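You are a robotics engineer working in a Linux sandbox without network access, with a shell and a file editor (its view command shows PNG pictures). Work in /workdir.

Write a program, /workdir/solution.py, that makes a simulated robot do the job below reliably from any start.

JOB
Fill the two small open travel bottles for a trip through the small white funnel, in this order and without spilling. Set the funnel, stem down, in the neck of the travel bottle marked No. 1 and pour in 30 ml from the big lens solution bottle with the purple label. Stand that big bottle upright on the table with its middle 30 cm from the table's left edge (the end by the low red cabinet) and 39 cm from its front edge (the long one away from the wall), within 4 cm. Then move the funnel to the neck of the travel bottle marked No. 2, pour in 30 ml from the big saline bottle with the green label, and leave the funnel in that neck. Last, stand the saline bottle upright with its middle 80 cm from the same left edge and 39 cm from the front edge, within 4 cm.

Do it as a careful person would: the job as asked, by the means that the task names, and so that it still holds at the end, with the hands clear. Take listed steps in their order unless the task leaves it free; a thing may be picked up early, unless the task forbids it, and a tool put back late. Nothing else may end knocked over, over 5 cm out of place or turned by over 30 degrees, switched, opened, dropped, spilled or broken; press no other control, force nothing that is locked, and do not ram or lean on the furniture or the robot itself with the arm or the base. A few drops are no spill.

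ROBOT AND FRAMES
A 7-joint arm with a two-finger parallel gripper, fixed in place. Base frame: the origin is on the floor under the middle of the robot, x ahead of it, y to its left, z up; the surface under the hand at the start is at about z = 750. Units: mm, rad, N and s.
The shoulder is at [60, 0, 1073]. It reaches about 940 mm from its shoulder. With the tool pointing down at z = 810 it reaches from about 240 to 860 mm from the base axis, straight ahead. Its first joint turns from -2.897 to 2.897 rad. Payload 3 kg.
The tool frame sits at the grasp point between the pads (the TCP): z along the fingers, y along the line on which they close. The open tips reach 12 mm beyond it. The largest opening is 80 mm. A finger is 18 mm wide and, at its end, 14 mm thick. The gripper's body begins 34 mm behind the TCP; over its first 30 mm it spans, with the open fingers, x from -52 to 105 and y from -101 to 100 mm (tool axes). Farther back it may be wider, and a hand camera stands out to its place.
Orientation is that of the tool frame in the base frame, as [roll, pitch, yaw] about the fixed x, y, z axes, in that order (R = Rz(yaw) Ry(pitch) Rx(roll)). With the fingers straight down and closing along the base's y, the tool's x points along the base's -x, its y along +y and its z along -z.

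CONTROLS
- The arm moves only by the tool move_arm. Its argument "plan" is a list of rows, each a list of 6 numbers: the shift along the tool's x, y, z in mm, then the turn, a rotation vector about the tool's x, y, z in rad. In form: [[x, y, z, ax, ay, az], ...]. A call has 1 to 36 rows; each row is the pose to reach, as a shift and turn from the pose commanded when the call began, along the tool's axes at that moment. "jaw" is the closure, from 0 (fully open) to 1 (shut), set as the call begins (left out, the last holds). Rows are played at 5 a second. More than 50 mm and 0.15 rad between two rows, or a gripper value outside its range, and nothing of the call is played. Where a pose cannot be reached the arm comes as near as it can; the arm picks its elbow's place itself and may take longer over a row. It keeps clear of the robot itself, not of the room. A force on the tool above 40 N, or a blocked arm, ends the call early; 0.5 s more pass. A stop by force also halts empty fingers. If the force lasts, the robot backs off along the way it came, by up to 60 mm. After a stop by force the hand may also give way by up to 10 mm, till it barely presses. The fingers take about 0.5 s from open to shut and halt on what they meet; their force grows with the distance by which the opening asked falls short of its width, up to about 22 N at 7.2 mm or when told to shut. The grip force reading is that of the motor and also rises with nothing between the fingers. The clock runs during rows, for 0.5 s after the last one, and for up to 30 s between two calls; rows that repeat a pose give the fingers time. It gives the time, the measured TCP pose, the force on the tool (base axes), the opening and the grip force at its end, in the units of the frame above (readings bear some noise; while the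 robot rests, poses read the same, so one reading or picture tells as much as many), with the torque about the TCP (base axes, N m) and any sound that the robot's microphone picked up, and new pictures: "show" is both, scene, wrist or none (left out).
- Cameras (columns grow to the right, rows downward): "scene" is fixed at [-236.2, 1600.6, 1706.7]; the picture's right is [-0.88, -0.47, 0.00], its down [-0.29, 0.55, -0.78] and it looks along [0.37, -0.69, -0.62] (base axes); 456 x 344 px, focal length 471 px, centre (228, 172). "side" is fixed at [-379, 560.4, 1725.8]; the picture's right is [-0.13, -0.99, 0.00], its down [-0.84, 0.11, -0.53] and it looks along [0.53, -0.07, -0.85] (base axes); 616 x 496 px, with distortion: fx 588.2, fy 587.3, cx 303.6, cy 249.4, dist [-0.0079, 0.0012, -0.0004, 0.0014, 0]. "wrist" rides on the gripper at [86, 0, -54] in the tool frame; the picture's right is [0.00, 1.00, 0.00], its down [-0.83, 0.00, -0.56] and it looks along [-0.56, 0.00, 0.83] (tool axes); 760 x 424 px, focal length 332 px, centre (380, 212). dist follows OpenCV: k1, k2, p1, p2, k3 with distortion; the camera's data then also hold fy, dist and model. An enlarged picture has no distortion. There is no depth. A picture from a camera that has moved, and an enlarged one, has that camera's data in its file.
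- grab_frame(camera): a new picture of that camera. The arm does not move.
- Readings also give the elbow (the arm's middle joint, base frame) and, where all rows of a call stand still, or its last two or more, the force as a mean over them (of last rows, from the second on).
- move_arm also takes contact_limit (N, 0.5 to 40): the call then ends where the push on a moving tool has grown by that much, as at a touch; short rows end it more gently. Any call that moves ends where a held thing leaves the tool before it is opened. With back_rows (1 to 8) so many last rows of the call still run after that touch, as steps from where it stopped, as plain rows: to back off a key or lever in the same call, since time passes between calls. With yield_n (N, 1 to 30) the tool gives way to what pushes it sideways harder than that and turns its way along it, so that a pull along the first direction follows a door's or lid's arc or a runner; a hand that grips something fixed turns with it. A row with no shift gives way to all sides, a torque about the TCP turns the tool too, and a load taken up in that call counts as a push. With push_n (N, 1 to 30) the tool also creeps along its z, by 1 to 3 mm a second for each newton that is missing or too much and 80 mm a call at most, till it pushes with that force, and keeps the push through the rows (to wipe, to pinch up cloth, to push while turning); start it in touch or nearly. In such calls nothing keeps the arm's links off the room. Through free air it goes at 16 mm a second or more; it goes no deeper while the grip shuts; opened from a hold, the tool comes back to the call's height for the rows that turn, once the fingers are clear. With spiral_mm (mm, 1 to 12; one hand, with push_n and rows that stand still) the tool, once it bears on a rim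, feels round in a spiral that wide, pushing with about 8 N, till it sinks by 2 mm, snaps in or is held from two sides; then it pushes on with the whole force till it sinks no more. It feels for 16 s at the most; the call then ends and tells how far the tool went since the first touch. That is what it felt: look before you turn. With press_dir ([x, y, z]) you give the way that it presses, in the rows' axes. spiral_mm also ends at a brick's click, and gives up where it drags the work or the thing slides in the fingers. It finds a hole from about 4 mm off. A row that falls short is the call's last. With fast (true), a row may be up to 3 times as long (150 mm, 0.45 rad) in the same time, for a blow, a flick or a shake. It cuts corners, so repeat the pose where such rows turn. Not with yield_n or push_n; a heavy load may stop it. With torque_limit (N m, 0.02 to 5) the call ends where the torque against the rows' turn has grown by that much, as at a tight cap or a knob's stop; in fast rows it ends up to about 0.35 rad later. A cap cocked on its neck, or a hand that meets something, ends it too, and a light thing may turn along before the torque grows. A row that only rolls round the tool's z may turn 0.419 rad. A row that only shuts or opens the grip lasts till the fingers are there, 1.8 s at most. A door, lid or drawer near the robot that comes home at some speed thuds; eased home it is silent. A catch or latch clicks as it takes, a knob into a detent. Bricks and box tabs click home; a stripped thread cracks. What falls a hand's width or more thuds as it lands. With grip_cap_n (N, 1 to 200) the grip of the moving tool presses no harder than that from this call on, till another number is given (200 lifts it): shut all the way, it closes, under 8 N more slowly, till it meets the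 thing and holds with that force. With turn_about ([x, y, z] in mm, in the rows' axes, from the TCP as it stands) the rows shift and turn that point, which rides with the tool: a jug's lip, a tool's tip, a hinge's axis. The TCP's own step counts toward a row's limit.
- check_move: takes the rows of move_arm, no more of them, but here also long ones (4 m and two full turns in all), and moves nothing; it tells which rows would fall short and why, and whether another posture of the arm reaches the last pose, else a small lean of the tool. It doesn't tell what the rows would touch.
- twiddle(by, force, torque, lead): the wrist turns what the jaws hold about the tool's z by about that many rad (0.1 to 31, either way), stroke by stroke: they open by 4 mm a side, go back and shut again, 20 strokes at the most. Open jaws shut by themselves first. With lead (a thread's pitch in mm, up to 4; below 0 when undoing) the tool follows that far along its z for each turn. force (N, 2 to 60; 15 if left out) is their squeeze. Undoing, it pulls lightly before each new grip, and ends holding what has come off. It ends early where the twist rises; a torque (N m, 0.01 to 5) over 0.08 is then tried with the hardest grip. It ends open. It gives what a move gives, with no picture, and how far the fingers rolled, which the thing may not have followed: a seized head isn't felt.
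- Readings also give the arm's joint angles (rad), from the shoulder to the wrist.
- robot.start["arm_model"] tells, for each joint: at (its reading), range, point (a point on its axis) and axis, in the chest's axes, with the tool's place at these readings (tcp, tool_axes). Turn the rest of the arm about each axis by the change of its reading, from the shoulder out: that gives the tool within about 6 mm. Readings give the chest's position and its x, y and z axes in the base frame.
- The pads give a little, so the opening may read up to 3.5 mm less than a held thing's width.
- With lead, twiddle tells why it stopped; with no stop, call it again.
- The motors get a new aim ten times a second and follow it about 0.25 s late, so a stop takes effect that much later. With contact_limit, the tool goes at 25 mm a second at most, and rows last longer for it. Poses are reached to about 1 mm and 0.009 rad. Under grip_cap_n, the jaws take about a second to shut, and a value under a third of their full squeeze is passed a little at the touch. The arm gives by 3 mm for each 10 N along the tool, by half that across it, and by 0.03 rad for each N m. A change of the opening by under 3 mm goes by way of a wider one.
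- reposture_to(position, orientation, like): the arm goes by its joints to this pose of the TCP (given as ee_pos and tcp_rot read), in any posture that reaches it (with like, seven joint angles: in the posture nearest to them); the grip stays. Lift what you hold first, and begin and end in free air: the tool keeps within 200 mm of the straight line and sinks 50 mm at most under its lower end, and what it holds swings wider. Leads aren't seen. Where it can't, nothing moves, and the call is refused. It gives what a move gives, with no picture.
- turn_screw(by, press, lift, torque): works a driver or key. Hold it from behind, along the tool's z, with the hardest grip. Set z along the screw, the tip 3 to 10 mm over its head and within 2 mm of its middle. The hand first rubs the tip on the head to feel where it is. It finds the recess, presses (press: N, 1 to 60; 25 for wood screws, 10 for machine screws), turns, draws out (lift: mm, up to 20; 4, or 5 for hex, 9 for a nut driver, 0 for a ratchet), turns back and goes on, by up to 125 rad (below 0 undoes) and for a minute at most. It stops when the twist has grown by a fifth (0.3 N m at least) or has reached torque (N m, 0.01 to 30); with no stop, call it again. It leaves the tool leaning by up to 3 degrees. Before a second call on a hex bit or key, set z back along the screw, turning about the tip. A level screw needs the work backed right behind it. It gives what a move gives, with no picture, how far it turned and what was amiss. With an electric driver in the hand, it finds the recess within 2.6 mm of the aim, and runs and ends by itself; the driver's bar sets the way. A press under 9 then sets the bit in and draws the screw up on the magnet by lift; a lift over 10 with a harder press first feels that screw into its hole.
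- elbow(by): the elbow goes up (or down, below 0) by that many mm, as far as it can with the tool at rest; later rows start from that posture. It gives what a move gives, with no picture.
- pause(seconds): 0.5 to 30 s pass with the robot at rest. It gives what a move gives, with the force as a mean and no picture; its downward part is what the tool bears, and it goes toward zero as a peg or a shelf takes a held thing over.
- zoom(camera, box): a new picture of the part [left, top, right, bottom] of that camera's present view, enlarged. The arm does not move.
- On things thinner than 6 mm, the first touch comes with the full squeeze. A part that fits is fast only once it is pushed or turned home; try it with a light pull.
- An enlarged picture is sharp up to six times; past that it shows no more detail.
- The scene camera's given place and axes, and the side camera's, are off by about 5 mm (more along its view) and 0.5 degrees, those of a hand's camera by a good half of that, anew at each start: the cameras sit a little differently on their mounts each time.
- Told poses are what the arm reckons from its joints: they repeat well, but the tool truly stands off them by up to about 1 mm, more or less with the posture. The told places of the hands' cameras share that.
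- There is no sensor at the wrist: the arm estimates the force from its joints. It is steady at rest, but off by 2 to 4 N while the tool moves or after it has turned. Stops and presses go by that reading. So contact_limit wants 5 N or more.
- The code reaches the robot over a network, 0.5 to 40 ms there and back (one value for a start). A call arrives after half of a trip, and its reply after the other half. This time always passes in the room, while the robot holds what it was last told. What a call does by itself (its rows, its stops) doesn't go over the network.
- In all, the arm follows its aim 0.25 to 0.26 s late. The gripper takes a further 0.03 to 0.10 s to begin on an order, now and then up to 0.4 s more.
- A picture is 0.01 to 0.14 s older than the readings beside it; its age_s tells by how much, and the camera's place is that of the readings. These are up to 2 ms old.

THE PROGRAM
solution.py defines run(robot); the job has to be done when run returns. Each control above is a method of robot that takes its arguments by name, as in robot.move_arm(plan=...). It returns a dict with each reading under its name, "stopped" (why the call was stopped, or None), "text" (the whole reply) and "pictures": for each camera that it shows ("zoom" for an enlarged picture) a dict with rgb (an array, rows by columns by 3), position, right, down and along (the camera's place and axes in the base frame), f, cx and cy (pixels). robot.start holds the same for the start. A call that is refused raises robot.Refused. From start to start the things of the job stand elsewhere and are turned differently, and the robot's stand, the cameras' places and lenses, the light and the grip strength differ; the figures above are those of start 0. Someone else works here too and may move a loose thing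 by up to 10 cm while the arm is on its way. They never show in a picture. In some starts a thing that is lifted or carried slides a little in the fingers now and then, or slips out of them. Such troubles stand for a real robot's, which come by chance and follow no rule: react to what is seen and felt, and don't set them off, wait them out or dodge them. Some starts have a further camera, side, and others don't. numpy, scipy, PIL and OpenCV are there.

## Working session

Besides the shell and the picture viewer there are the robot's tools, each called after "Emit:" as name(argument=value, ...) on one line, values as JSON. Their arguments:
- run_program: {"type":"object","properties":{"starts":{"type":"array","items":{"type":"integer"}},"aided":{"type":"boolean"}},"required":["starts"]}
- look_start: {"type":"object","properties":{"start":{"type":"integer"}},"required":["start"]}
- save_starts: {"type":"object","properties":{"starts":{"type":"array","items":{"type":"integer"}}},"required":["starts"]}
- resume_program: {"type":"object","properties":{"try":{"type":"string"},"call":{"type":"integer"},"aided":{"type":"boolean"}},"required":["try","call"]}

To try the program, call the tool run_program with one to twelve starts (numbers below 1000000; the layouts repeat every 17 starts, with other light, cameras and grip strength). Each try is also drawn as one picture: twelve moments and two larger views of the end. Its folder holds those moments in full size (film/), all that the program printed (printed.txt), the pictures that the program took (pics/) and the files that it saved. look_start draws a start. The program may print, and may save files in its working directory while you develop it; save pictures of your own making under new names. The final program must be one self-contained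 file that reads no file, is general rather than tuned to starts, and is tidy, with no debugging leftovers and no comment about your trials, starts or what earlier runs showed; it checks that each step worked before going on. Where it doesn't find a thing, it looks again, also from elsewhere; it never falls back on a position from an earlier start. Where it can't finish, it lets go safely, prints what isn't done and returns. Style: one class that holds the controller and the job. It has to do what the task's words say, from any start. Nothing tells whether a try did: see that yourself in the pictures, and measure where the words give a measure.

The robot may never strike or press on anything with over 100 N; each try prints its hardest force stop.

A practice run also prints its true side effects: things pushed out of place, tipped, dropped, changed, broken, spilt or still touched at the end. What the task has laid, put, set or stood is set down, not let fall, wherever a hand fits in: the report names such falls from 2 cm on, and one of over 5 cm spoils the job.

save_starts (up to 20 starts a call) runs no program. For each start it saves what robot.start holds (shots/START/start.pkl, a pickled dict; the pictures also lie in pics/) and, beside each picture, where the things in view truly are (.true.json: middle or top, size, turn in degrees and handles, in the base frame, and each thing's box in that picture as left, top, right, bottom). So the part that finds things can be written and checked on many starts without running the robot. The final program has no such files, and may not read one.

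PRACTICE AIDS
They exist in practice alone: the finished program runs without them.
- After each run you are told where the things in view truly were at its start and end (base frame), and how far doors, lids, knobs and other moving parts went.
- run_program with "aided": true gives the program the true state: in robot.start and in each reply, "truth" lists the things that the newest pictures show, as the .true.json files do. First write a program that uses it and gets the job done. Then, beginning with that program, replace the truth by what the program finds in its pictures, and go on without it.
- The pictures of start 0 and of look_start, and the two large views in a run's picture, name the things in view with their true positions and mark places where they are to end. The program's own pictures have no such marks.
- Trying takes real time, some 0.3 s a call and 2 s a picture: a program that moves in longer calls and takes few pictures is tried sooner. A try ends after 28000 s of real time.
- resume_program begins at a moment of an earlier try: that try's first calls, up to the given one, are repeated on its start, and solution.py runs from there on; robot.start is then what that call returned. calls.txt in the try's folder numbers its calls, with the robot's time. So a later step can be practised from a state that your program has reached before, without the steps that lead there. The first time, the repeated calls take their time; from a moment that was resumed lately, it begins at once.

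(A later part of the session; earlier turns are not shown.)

View /tmp/t.png

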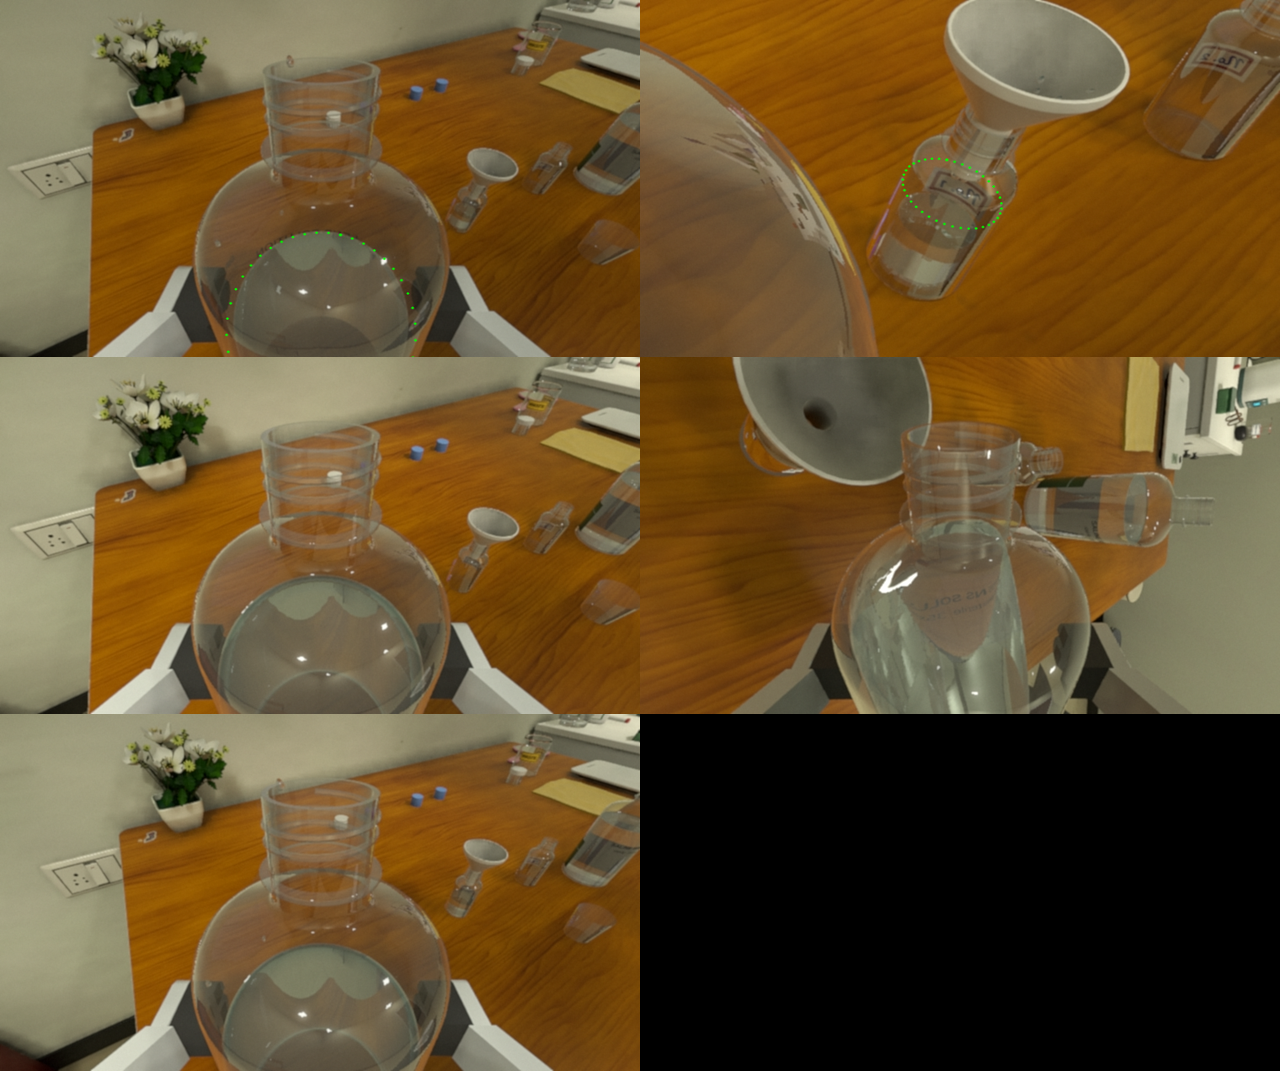

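```bash
cd /workdir; ls; wc -l dev/core.py; ls dev; ls -d runs/* tries/* 2>/dev/null | tail -20
```

```text
dev
pics
runs
shots
solution.py
start0
1392 dev/core.py
_t.py
base.py
cal.py
core.py
core_v1.py
core_v2.py
core_v3.py
core_v4.py
core_v5.py
core_v6.py
data.py
dbg.py
digit.py
dump.py
e1.py
e2.py
e3.py
e4.py
e5.py
e6.py
ed.py
fit.py
flow.py
flow2.py
flow3.py
kin.py
kp.py
lay.py
mk.sh
mos.py
pic.py
py
rep.sh
res.sh
shp.py
shp2.py
t_cal.py
t_det.py
t_fall.py
t_fit.py
t_fun.py
t_fun2.py
t_hand.py
t_held.py
t_lab.py
t_lev.py
t_plan.py
t_pres.py
t_pres2.py
t_shape.py
t_surv.py
tab.py
x1.py
x2.py
x3.py
x4.py
x5.py
x_cap.py
x_dump.py
x_feel.py
x_flow.py
x_moved.py
x_pinch.py
x_resc.py
x_stand.py
x_wall.py
runs/026_start57
runs/027_start100
runs/027_start101
runs/027_start102
runs/028_start57
runs/030_start57
runs/031_start57
runs/032_start57
runs/033_start54
runs/034_start56
runs/035_start58
runs/035_start59
runs/035_start60
runs/035_start61
runs/035_start62
runs/035_start63
runs/036_start61
runs/037_start62
runs/038_start61
runs/039_start61
```

```bash
cd /workdir; sed -n 1,420p dev/core.py
```

```text
"""Fills two travel bottles through a funnel and stands the big bottles on their places.

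Lengths are in mm, angles in rad, volumes in ml. Poses are 4 x 4 matrices in the base frame.
"""
import warnings
from itertools import combinations, product

import cv2
import numpy as np
from scipy.ndimage import gaussian_filter1d
from scipy.optimize import brentq, least_squares, minimize
from scipy.spatial.transform import Rotation

X, Y, UP = np.eye(3)


class BottleFiller:
    DOSE, DOSE_SLACK, PLACE_SLACK, ROUNDS = 30.0, 0.9, 30.0, 18
    # Big bottle, travel bottle, and the big bottle's place from the table's left and front edges.
    ORDERS = (("lens solution bottle", "travel bottle No. 1", (300, 390)),
              ("saline bottle", "travel bottle No. 2", (800, 390)))
    KINDS = {"lens solution bottle": "big", "saline bottle": "big", "travel bottle No. 1": "small",
             "travel bottle No. 2": "small", "funnel": "funnel", "cup": "cup"}
    TABLE = (1340, 760)

    # Convex parts of each kind of thing, as (height, radius) along its axis; holes have a radius below 0.
    SHAPES = {
        "big": ([(0.3, 30.5), (3, 33.5), (113, 33.5), (119.5, 32), (125, 27.5), (130, 20), (133.3, 12.5)],
                [(133, 11.6), (153, 11.6), (157, 11)], [(140, 13.7), (141, 13.7)]),
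        "small": ([(0.3, 15.9), (1.5, 16.8), (52.5, 16.8), (56, 15.7), (59.5, 12.7), (62.3, 9.3)],
                  [(62, 9.4), (79.5, 9.2)], [(64.2, 11.4), (65.2, 11.4)]),
        "funnel": ([(25, 5.9), (51.3, 25), (56, 25.3)], [(0, 5.1), (25, 5.9)]),
        "cup": ([(0.3, 15.5), (42, 20.7)],),
        "mouth": ([(0, 9.2)], [(0, -8.0)])}
    SHAPES["near funnel"] = SHAPES["funnel"] + ([(56, -24.25)],)
    # Outline points for the search: (degrees round the axis from the camera, height, radius).
    MARKS = {
        "big": [(90, z, 33.5) for z in (10, 40, 70, 100, 113)]
        + [(90, 150, 11.6), (125, 116, 33), (145, 120, 31.5), (150, 157, 11), (15, 2, 33), (50, 2, 33)],
        "small": [(90, z, 16.8) for z in (10, 25, 40, 51)]
        + [(90, 70, 9.3), (90, 78, 9.2), (130, 53, 16.6), (135, 79.5, 9.2), (165, 79.5, 9.2),
           (15, 1, 16.5), (50, 1, 16.5)],
        "cup": [(90, 12, 17), (90, 28, 19), (15, 1, 15.5), (50, 1, 15.5)] + [(a, 42, 20.7) for a in range(90, 180, 20)],
        "funnel": [(a, 56, 25.3) for a in range(90, 180, 20)] + [(a, 51, 25) for a in range(10, 90, 20)]}
    # Upright cylinders that enclose each kind, as (radius, height).
    BULK = {"big": ((34, 126), (15, 158)), "small": ((17, 60), (12, 80)), "funnel": ((26, 56),),
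            "cup": ((21, 42),)}
    # The sticker's right end and the strokes of the digits, round and down the bottle.
    FRAME = [(-9, -4.1), (0, -4.1), (0, 4.1), (-9, 4.1)]
    DIGITS = ([(-3.8, -0.5), (-2.7, -1.2), (-3.2, 2.1)],
              [(-4.5, -0.4), (-3.7, -1.1), (-2.8, -0.8), (-2.9, 0.2), (-4.7, 2), (-3.6, 1.8), (-2.6, 1.9)])
    # Views of the table: the point looked at (along, across), heading and dip in degrees, distance.
    OVERVIEWS = ((880, 270, 20, 60, 430), (600, 270, 0, 50, 430), (560, 250, 90, 75, 450),
                 (250, 200, 150, 58, 480), (560, 270, 185, 50, 430), (620, 280, 250, 80, 400))

    # Balls that enclose a finger, and the gripper's body, the camera and the wrist, in the tool frame.
    FINGER = ((7, 3, 10), (12, -12, 12), (22, -26, 14))
    HAND = np.array(
        [(x, y, z, 13) for x in (-39, -8, 22) for y in np.linspace(-89, 89, 7) for z in (-47, -90)]
        + [(x, y, z, 13) for x in (60, 93) for y in (-12, 12) for z in (-50, -75)]
        + [(0, 0, z, 54) for z in (-125, -165, -207, -240)])

    FUNNEL_HEIGHT, SMALL_HEIGHT, BIG_HEIGHT = 56.0, 79.5, 157.0
    IN_CUP, IN_NECK, RIM_DEPTH = 4.0, 57.0, 4.0
    # The funnel's tilt when it lies on its side, and when it hangs from a pinch of its wall.
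    LYING, PINCHED = 1.21, 0.49
    GRIP_HEIGHT, GRIP_DEPTH, CARRY, REFUGE_COST = 88.0, 5.0, 130.0, 40.0
    BIG_BORE, SMALL_BORE, WALL, LIP = 32.7, 16.3, 0.8, 10.2
    # The share of the liquid above the lip that runs out in a second, and the further tilt that it needs to start.
    RUNOFF, CLING = 0.27, 0.027

    def __init__(self, robot):
        self.robot = robot
        model = robot.start["arm_model"]
        chest = np.array(robot.start["chest position"])
        self.zero, self.limits = np.array(model["at"]), np.array(model["range"])
        self.pivots = np.array(model["point"]) + chest
        self.axes = self.unit(np.array(model["axis"]))
        axes = Rotation.from_matrix(np.array(model["tool_axes"]).T).as_matrix()
        self.tool_at_zero = self.pose(np.array(model["tcp"]) + chest, axes)
        self.mount = np.zeros(6)
        self.table, self.edges_seen = None, False
        self.places, self.strangers, self.full = {}, [], {}
        self.filled = {small: 0.0 for _, small, _ in self.ORDERS}
        self.held = self.in_hand = self.taken_from = self.fallen = None
        self.opening = 80
        self.setbacks, self.chance = 0, np.random.default_rng(0)
        self.note(robot.start)
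        self.lens = robot.grab_frame(camera="wrist")["pictures"]["wrist"]
        self.camera = np.linalg.inv(self.tool) @ self.camera_pose(self.lens)

    # ---------------------------------------------------------------- geometry

    @staticmethod
    def unit(v):
        return v / (np.linalg.norm(v, axis=-1, keepdims=True) + 1e-12)

    @staticmethod
    def pose(position, axes=np.eye(3)):
        position = np.asarray(position, float)
        out = np.zeros(np.broadcast_shapes(position.shape[:-1], axes.shape[:-2]) + (4, 4))
        out[..., :3, :3], out[..., :3, 3], out[..., 3, 3] = axes, position, 1
        return out

    @staticmethod
    def turn(axis, angle):
        vector = np.asarray(angle, float)[..., None] * axis
        return Rotation.from_rotvec(vector.reshape(-1, 3)).as_matrix().reshape(vector.shape + (3,))

    @staticmethod
    def turn_vector(axes):
        return Rotation.from_matrix(axes.reshape(-1, 3, 3)).as_rotvec().reshape(axes.shape[:-1])

    @staticmethod
    def apply(pose, point):
        return np.einsum("...ij,...j->...i", pose[..., :3, :3], point) + pose[..., :3, 3]

    def shifted(self, pose, by):
        return self.pose(pose[..., :3, 3] + by, pose[..., :3, :3])

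    def between(self, start, end, shares):
        """Poses on the straight way from start to end; the shares form the first axis."""
        step = np.linalg.inv(start) @ end
        shares = shares.reshape((-1,) + (1,) * (step.ndim - 2))
        return start @ self.pose(shares[..., None] * step[..., :3, 3],
                                 self.turn(self.turn_vector(step[..., :3, :3]), shares))

    def span(self, start, end):
        """The longest shift and the widest turn between poses."""
        step = np.linalg.inv(start) @ end
        return (np.linalg.norm(step[..., :3, 3], axis=-1).max(),
                np.linalg.norm(self.turn_vector(step[..., :3, :3]), axis=-1).max())

    def facing(self, heading, dip):
        """Tool axes with the fingers pointing along a heading, dip below level, camera on top."""
        return self.turn(UP, heading) @ self.turn(Y, dip) @ np.array([UP, -Y, X])

    def on_table(self, along, across):
        return self.apply(self.table, np.stack(np.broadcast_arrays(along, across, 0.0), -1))

    # ---------------------------------------------------------------- arm model

    def kinematics(self, q):
        """Tool poses, joint points and joint axes for rows of joint angles."""
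        axes, shift = np.tile(np.eye(3), (len(q), 1, 1)), np.zeros((len(q), 3))
        points, directions = [], []
        for pivot, axis, angle in zip(self.pivots, self.axes, (q - self.zero).T):
            points.append(axes @ pivot + shift)
            directions.append(axes @ axis)
            axes = axes @ self.turn(axis, angle)
            shift = points[-1] - axes @ pivot
        return self.pose(shift, axes) @ self.tool_at_zero, np.stack(points, 1), np.stack(directions, 1)

    def reach(self, q, goal, rounds, centring=0.0):
        """Joint angles that bring the tool to the goals, and what is left of the way."""
        middle, half = self.limits.mean(1), np.diff(self.limits)[:, 0] / 2
        for count in range(rounds):
            tool, points, axes = self.kinematics(q)
            error = np.c_[(goal[..., :3, 3] - tool[:, :3, 3]) / 300,
                          self.turn_vector(goal[..., :3, :3] @ tool[:, :3, :3].swapaxes(1, 2))]
            effect = np.concatenate([np.cross(axes, tool[:, None, :3, 3] - points) / 300, axes], 2)
            inverse = effect @ np.linalg.inv(effect.swapaxes(1, 2) @ effect + 1e-3 * np.eye(6))
            drift = -centring * (count < 0.7 * rounds) * ((q - middle) / half) ** 3
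            step = drift + np.einsum("nij,nj->ni", inverse, error - np.einsum("nij,ni->nj", effect, drift))
            step /= np.maximum(1, np.abs(step).max(1, keepdims=True) / 0.4)
            q = np.clip(q + step, *self.limits.T)
        return q, np.abs(error).max(1)

    def postures(self, goals):
        """Postures that reach the goals, and for each the index of its goal."""
        seeds = np.array([(-swivel, 0.2, swivel, 2, wrist, 1.4, roll) for swivel, wrist, roll in
                          product((-0.5, 0, 0.5), (-1.8, 0, 1.8), (-2.1, 0.5))])
        index = np.repeat(np.arange(len(goals)), len(seeds))
        offset = goals[index, :2, 3] - self.pivots[1, :2]
        q = np.tile(seeds, (len(goals), 1))
        q[:, 0] += np.arctan2(offset[:, 1], offset[:, 0])
        q, error = self.reach(q, goals[index], 30, centring=0.15)
        good = np.flatnonzero((error < 0.005) & (np.abs(q[:, 2]) < 1.3))
        good = good[np.unique(np.c_[index, np.round(q / 0.4)][good], axis=0, return_index=True)[1]]
        return q[good], index[good]

    def finger_balls(self, gap):
        return np.array([(0, side * (gap / 2 + y), z, r) for side in (-1, 1) for y, z, r in self.FINGER])

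    def balls(self, q, load):
        """Centres and radii of balls that enclose the arm, the hand and the load."""
        tool, points, axes = self.kinematics(q)
        rigid = np.vstack([self.finger_balls(self.opening), self.HAND] + ([] if load is None else [load]))
        elbow, wrist, wrist_axis = points[:, 3], points[:, 5], axes[:, 5]
        links = [elbow + share * (wrist - elbow) for share in (0.3, 0.6, 0.8, 1)]
        links += [wrist + 55 * wrist_axis, wrist - 55 * wrist_axis]
        centres = np.concatenate([np.stack(links, 1), self.apply(tool[:, None], rigid[:, :3])], 1)
        return centres, np.r_[85, 85, 75, 62, 62, 62, rigid[:, 3]]

    def load_balls(self, name, in_hand):
        if name is None:
            return None
        if name == "funnel":
            balls = np.array([(0, 0, 6, 7), (0, 0, 22, 9), (0, 0, 46, 27)], float)
        else:
            balls = np.array([(0, 0, z, 34) for z in (34, 70, 105)] + [(0, 0, 146, 15)]
                             + [(24 * np.cos(a), 24 * np.sin(a), 10, 11) for a in np.arange(8) * np.pi / 4])
        return np.c_[self.apply(in_hand, balls[:, :3]), balls[:, 3]]

    def clearance(self, q, load=None, ignore=()):
        """The least distance from the arm and its load to the room, and from the hand to the robot's column."""
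        def from_cylinder(place, radius, height):
            aside = np.hypot(centres[..., 0] - place[0], centres[..., 1] - place[1]) - radius
            above = centres[..., 2] - place[2] - height
            return np.hypot(np.maximum(aside, 0), np.maximum(above, 0)) - radii

        centres, radii = self.balls(q, load)
        local = self.apply(np.linalg.inv(self.table), centres)
        floor = local[..., 2] - radii - 12
        back_strip = np.maximum(550 - local[..., 1], local[..., 2] - 250) - radii
        wall = self.TABLE[1] - local[..., 1] - radii
        own = len(radii) - (0 if load is None else len(load))
        gaps = [floor[:, :own], back_strip, wall, from_cylinder(self.pivots[1], 110, 80)[:, 3:]]
        things = [(place, self.KINDS[name]) for name, place in self.places.items() if name not in ignore]
        gaps += [from_cylinder(place, *size) for place, kind in things + self.strangers for size in self.BULK[kind]]
        return np.hstack(gaps).min(1)

    def strain(self, q):
        """A cost that grows near the ends of the joints' ranges."""
        margin = np.minimum(q - self.limits[:, 0], self.limits[:, 1] - q)
        return (np.maximum(0, 1 - margin / 0.6) ** 2).sum(1) + 100 * (margin.min(1) < 0.04)

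    def rehearse(self, q, keys, load=None, ignore=()):
        """Follows straight ways through the key poses in the model; gives end postures and costs."""
        worst = np.zeros(len(q))
        for start, end in zip(keys, keys[1:]):
            length, angle = self.span(start, end)
            steps = int(max(length / 35, angle / 0.15)) + 1
            for goal in self.between(start, end, np.arange(1, steps + 1) / steps):
                before = q
                q, error = self.reach(q, goal, 3)
                gap = self.clearance(q, load, ignore)
                cost = (self.strain(q) + 3 * np.maximum(0, 1 - gap / 35) ** 2 + 100 * (gap < 3)
                        + 100 * (error > 0.03) + 10 * np.maximum(0, np.abs(q - before).max(1) - 0.25))
                worst = np.maximum(worst, cost)
        return q, worst

    def best(self, cost, count, what):
        """The cheapest choices that work; after repeated setbacks, chance brings in other ones."""
        order = np.argsort(cost + 0.8 * (self.setbacks > 1) * self.chance.random(len(cost)))[:count]
        order = order[cost[order] < 100]
        if not len(order):
            raise RuntimeError(f"there is no free way to {what}")
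        return order

    # ---------------------------------------------------------------- motion

    def note(self, reply):
        self.reply = reply
        self.tool = self.pose(reply["ee_pos"], Rotation.from_euler("xyz", reply["tcp_rot"]).as_matrix())
        self.q = np.array(reply["joint angles"])

    def check(self, reply):
        self.note(reply)
        if reply["stopped"]:
            raise RuntimeError(f"the arm was stopped: {reply['stopped']}")

    def play(self, poses, **options):
        steps = np.linalg.inv(self.tool) @ np.array(poses)
        rows = np.c_[steps[:, :3, 3], self.turn_vector(steps[:, :3, :3])]
        reply = self.robot.move_arm(plan=rows.tolist(), **options)
        (self.note if "contact_limit" in options else self.check)(reply)

    def move(self, *goals, speed=160, spin=0.5, **options):
        """Goes straight to each goal in turn, easing in and out."""
        for goal in goals:
            length, angle = self.span(self.tool, goal)
            rows = min(35, int(7.5 * max(length / speed, angle / spin)) + 2)
            shares = np.r_[np.arange(1, rows + 1) / rows, 1]
            self.play(self.between(self.tool, goal, shares ** 2 * (3 - 2 * shares)), **options)
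            if not self.reply["stopped"] and self.span(self.tool, goal)[0] > 15:
                raise RuntimeError("the arm fell short of a pose")

    def nudge(self, *shifts, **options):
        """Shifts the commanded pose by each vector in turn, resting at the end."""
        way = np.cumsum(np.repeat(shifts, 4, 0) / 4, 0)
        self.play(self.shifted(self.tool, np.r_[way, way[-1:]]), **options)

    def grip(self, gap, force=200):
        self.play([self.tool] * 5, jaw=1 - gap / 80, grip_cap_n=force)

    def spread(self, gap):
        """Opens the fingers for the next grasp; they go back to this gap when they let go."""
        self.opening = gap
        self.grip(gap)

    def release(self, place):
        """Lets go by degrees, so that the thing stays at its place and does not go along with a finger."""
        self.grip(0, force=4)
        self.places[self.held], self.held = place, None
        self.grip(self.reply["finger_gap"] + 4)
        self.grip(self.opening)

    def lowest(self, q):
        centres, radii = self.balls(q, self.load_balls(self.held, self.in_hand))
        return (centres[..., 2] - radii).min(1) - self.table[2, 3]

    def withdraw(self):
        """Raises the hand and its load over all things, and draws it aside if the arm has more room there."""
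        rise = max(0, self.BIG_HEIGHT + 40 - self.lowest(self.q[None])[0])
        steps = np.r_[np.zeros((1, 3)), 100 * self.turn(UP, np.arange(12) * np.pi / 6)[..., 0]]
        goals = self.shifted(self.tool, rise * UP + steps)
        q, error = self.reach(np.tile(self.q, (len(goals), 1)), goals, 15)
        gap = self.clearance(q, self.load_balls(self.held, self.in_hand))
        cost = self.strain(q) + 200 * (error > 0.01) + np.maximum(0, 60 - gap) / 10
        choice = np.argmin(cost + steps.any(1))
        self.move(*goals[sorted({0, choice}) if error[0] < 0.01 else [choice]], speed=70)

    def travel(self, goals, postures):
        """Goes to the first pose and posture that can be reached, straight or by the joints above all things.

        Gives the index of that pose.
        """
        load = self.load_balls(self.held, self.in_hand)
        for index, (goal, posture) in enumerate(zip(goals, postures)):
            end, cost = self.rehearse(self.q[None], [self.tool, goal], load)
            if cost[0] < 2 and np.abs(end - posture).max() < 0.7:
                self.move(goal, speed=240, spin=0.7)
                return index
            for height in np.arange(0, 301, 50) + self.BIG_HEIGHT + 60:
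                ends = np.array([self.q, posture])
                lifts = np.maximum(0, height - self.lowest(ends))[:, None] * UP
                tops = self.shifted(np.array([self.tool, goal]), lifts)
                ends, error = self.reach(ends, tops, 12)
                if error.max() < 0.01 and self.clearance(np.linspace(*ends, 24), load).min() > 50:
                    if lifts[0].any():
                        self.move(tops[0])
                    self.reposture(ends[1])
                    self.move(goal)
                    return index
        raise RuntimeError("there is no free way for the arm")

    def reposture(self, posture, splits=3):
        """Goes to a posture by the joints, in halves where the robot finds the way too long."""
        goal, middle = self.kinematics(np.array([posture, (self.q + posture) / 2]))[0]
        bow = middle[:3, 3] - (goal + self.tool)[:3, 3] / 2
        if splits == 0 or (np.linalg.norm(bow) < 120 and bow[2] > -30):
            with warnings.catch_warnings(action="ignore"):
                angles = Rotation.from_matrix(goal[:3, :3]).as_euler("xyz")
            try:
                return self.check(self.robot.reposture_to(
                    position=goal[:3, 3].tolist(), orientation=angles.tolist(), like=posture.tolist()))
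            except self.robot.Refused:
                if splits == 0:
                    raise RuntimeError("the arm cannot change its posture") from None
        self.reposture((self.q + posture) / 2, splits - 1)
        self.reposture(posture, splits - 1)

    # ---------------------------------------------------------------- cameras

    @staticmethod
    def project(view, points):
        offset = np.asarray(points, float) - view["position"]
        depth = offset @ view["along"]
        depth = np.where(depth > 1, depth, np.nan)
        return np.stack([view["cx"] + view["f"] * (offset @ view["right"]) / depth,
                         view["cy"] + view["f"] * (offset @ view["down"]) / depth], -1)

    @staticmethod
    def cast(view, pixels, height):
        rays = ((pixels[..., :1] - view["cx"]) * view["right"]
                + (pixels[..., 1:] - view["cy"]) * view["down"]) / view["f"] + view["along"]
        return view["position"] + rays * (height - view["position"][2]) / rays[..., 2:]

    @staticmethod
    def lookup(image, pixels):
        """The image's values at rows of pixels; NaN outside it."""
        grid = np.atleast_3d(np.nan_to_num(pixels - 0.5, nan=-9).astype(np.float32))
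        grid = grid.reshape(-1, pixels.shape[-2], 2)
        values = cv2.remap(image, grid, None, cv2.INTER_LINEAR, borderValue=(np.nan,) * 4)
        return values.reshape(pixels.shape[:-1] + image.shape[2:])

    @staticmethod
    def remount(view, mount):
        """The view with its camera shifted and turned from the place that the robot told."""
        told = view["told"]
        right, down, along = (told[:3, :3] @ Rotation.from_rotvec(mount[3:6]).as_matrix()).T
        return dict(view, position=told[:3, 3] + told[:3, :3] @ mount[:3], right=right, down=down, along=along)

    @staticmethod
    def develop(picture):
        """Adds a smoothed picture, its blue share (clear and white things on wood) and a wood mask."""
        smooth = cv2.GaussianBlur(picture["rgb"].astype(np.float32), (0, 0), 0.6) + 1
        red, green, blue = smooth.transpose(2, 0, 1)
        wood = (green > 0.35 * red) & (green < 0.78 * red) & (blue < 0.62 * green) & (red > 45)
        return dict(picture, smooth=smooth, blue=1.3 * blue / np.median(red), wood=wood.astype(np.float32))

    def camera_pose(self, view):
        axes = Rotation.from_matrix(np.c_[view["right"], view["down"], view["along"]])
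        return self.pose(view["position"], axes.as_matrix())

    def take_in(self, picture):
        """Develops a wrist picture, whose camera tells the tool's pose more finely than the readings do."""
        told = self.camera_pose(picture)
        self.tool = told @ np.linalg.inv(self.camera)
        return self.remount(dict(self.develop(picture), told=told), self.mount)

    def snap(self):
        return self.take_in(self.robot.grab_frame(camera="wrist")["pictures"]["wrist"])

    def wrist_view(self):
        """Where the wrist camera is now, without a new picture."""
        return self.remount(dict(self.lens, told=self.tool @ self.camera), self.mount)

    def in_view(self, point):
        pixel = self.project(self.wrist_view(), point)
        return ((pixel > 10) & (pixel + 10 < self.lens["rgb"].shape[1::-1])).all()

    def close_up(self, point, radius):
        """An enlarged wrist picture of what lies within radius of a point."""
        if not self.in_view(point):
            raise RuntimeError("a thing is out of the camera's view")
        view = self.wrist_view()
        centre, half = self.project(view, point), radius * view["f"] / ((point - view["position"]) @ view["along"])
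        box = np.r_[np.maximum(centre - half, 0), np.minimum(centre + half, view["rgb"].shape[1::-1])]
```

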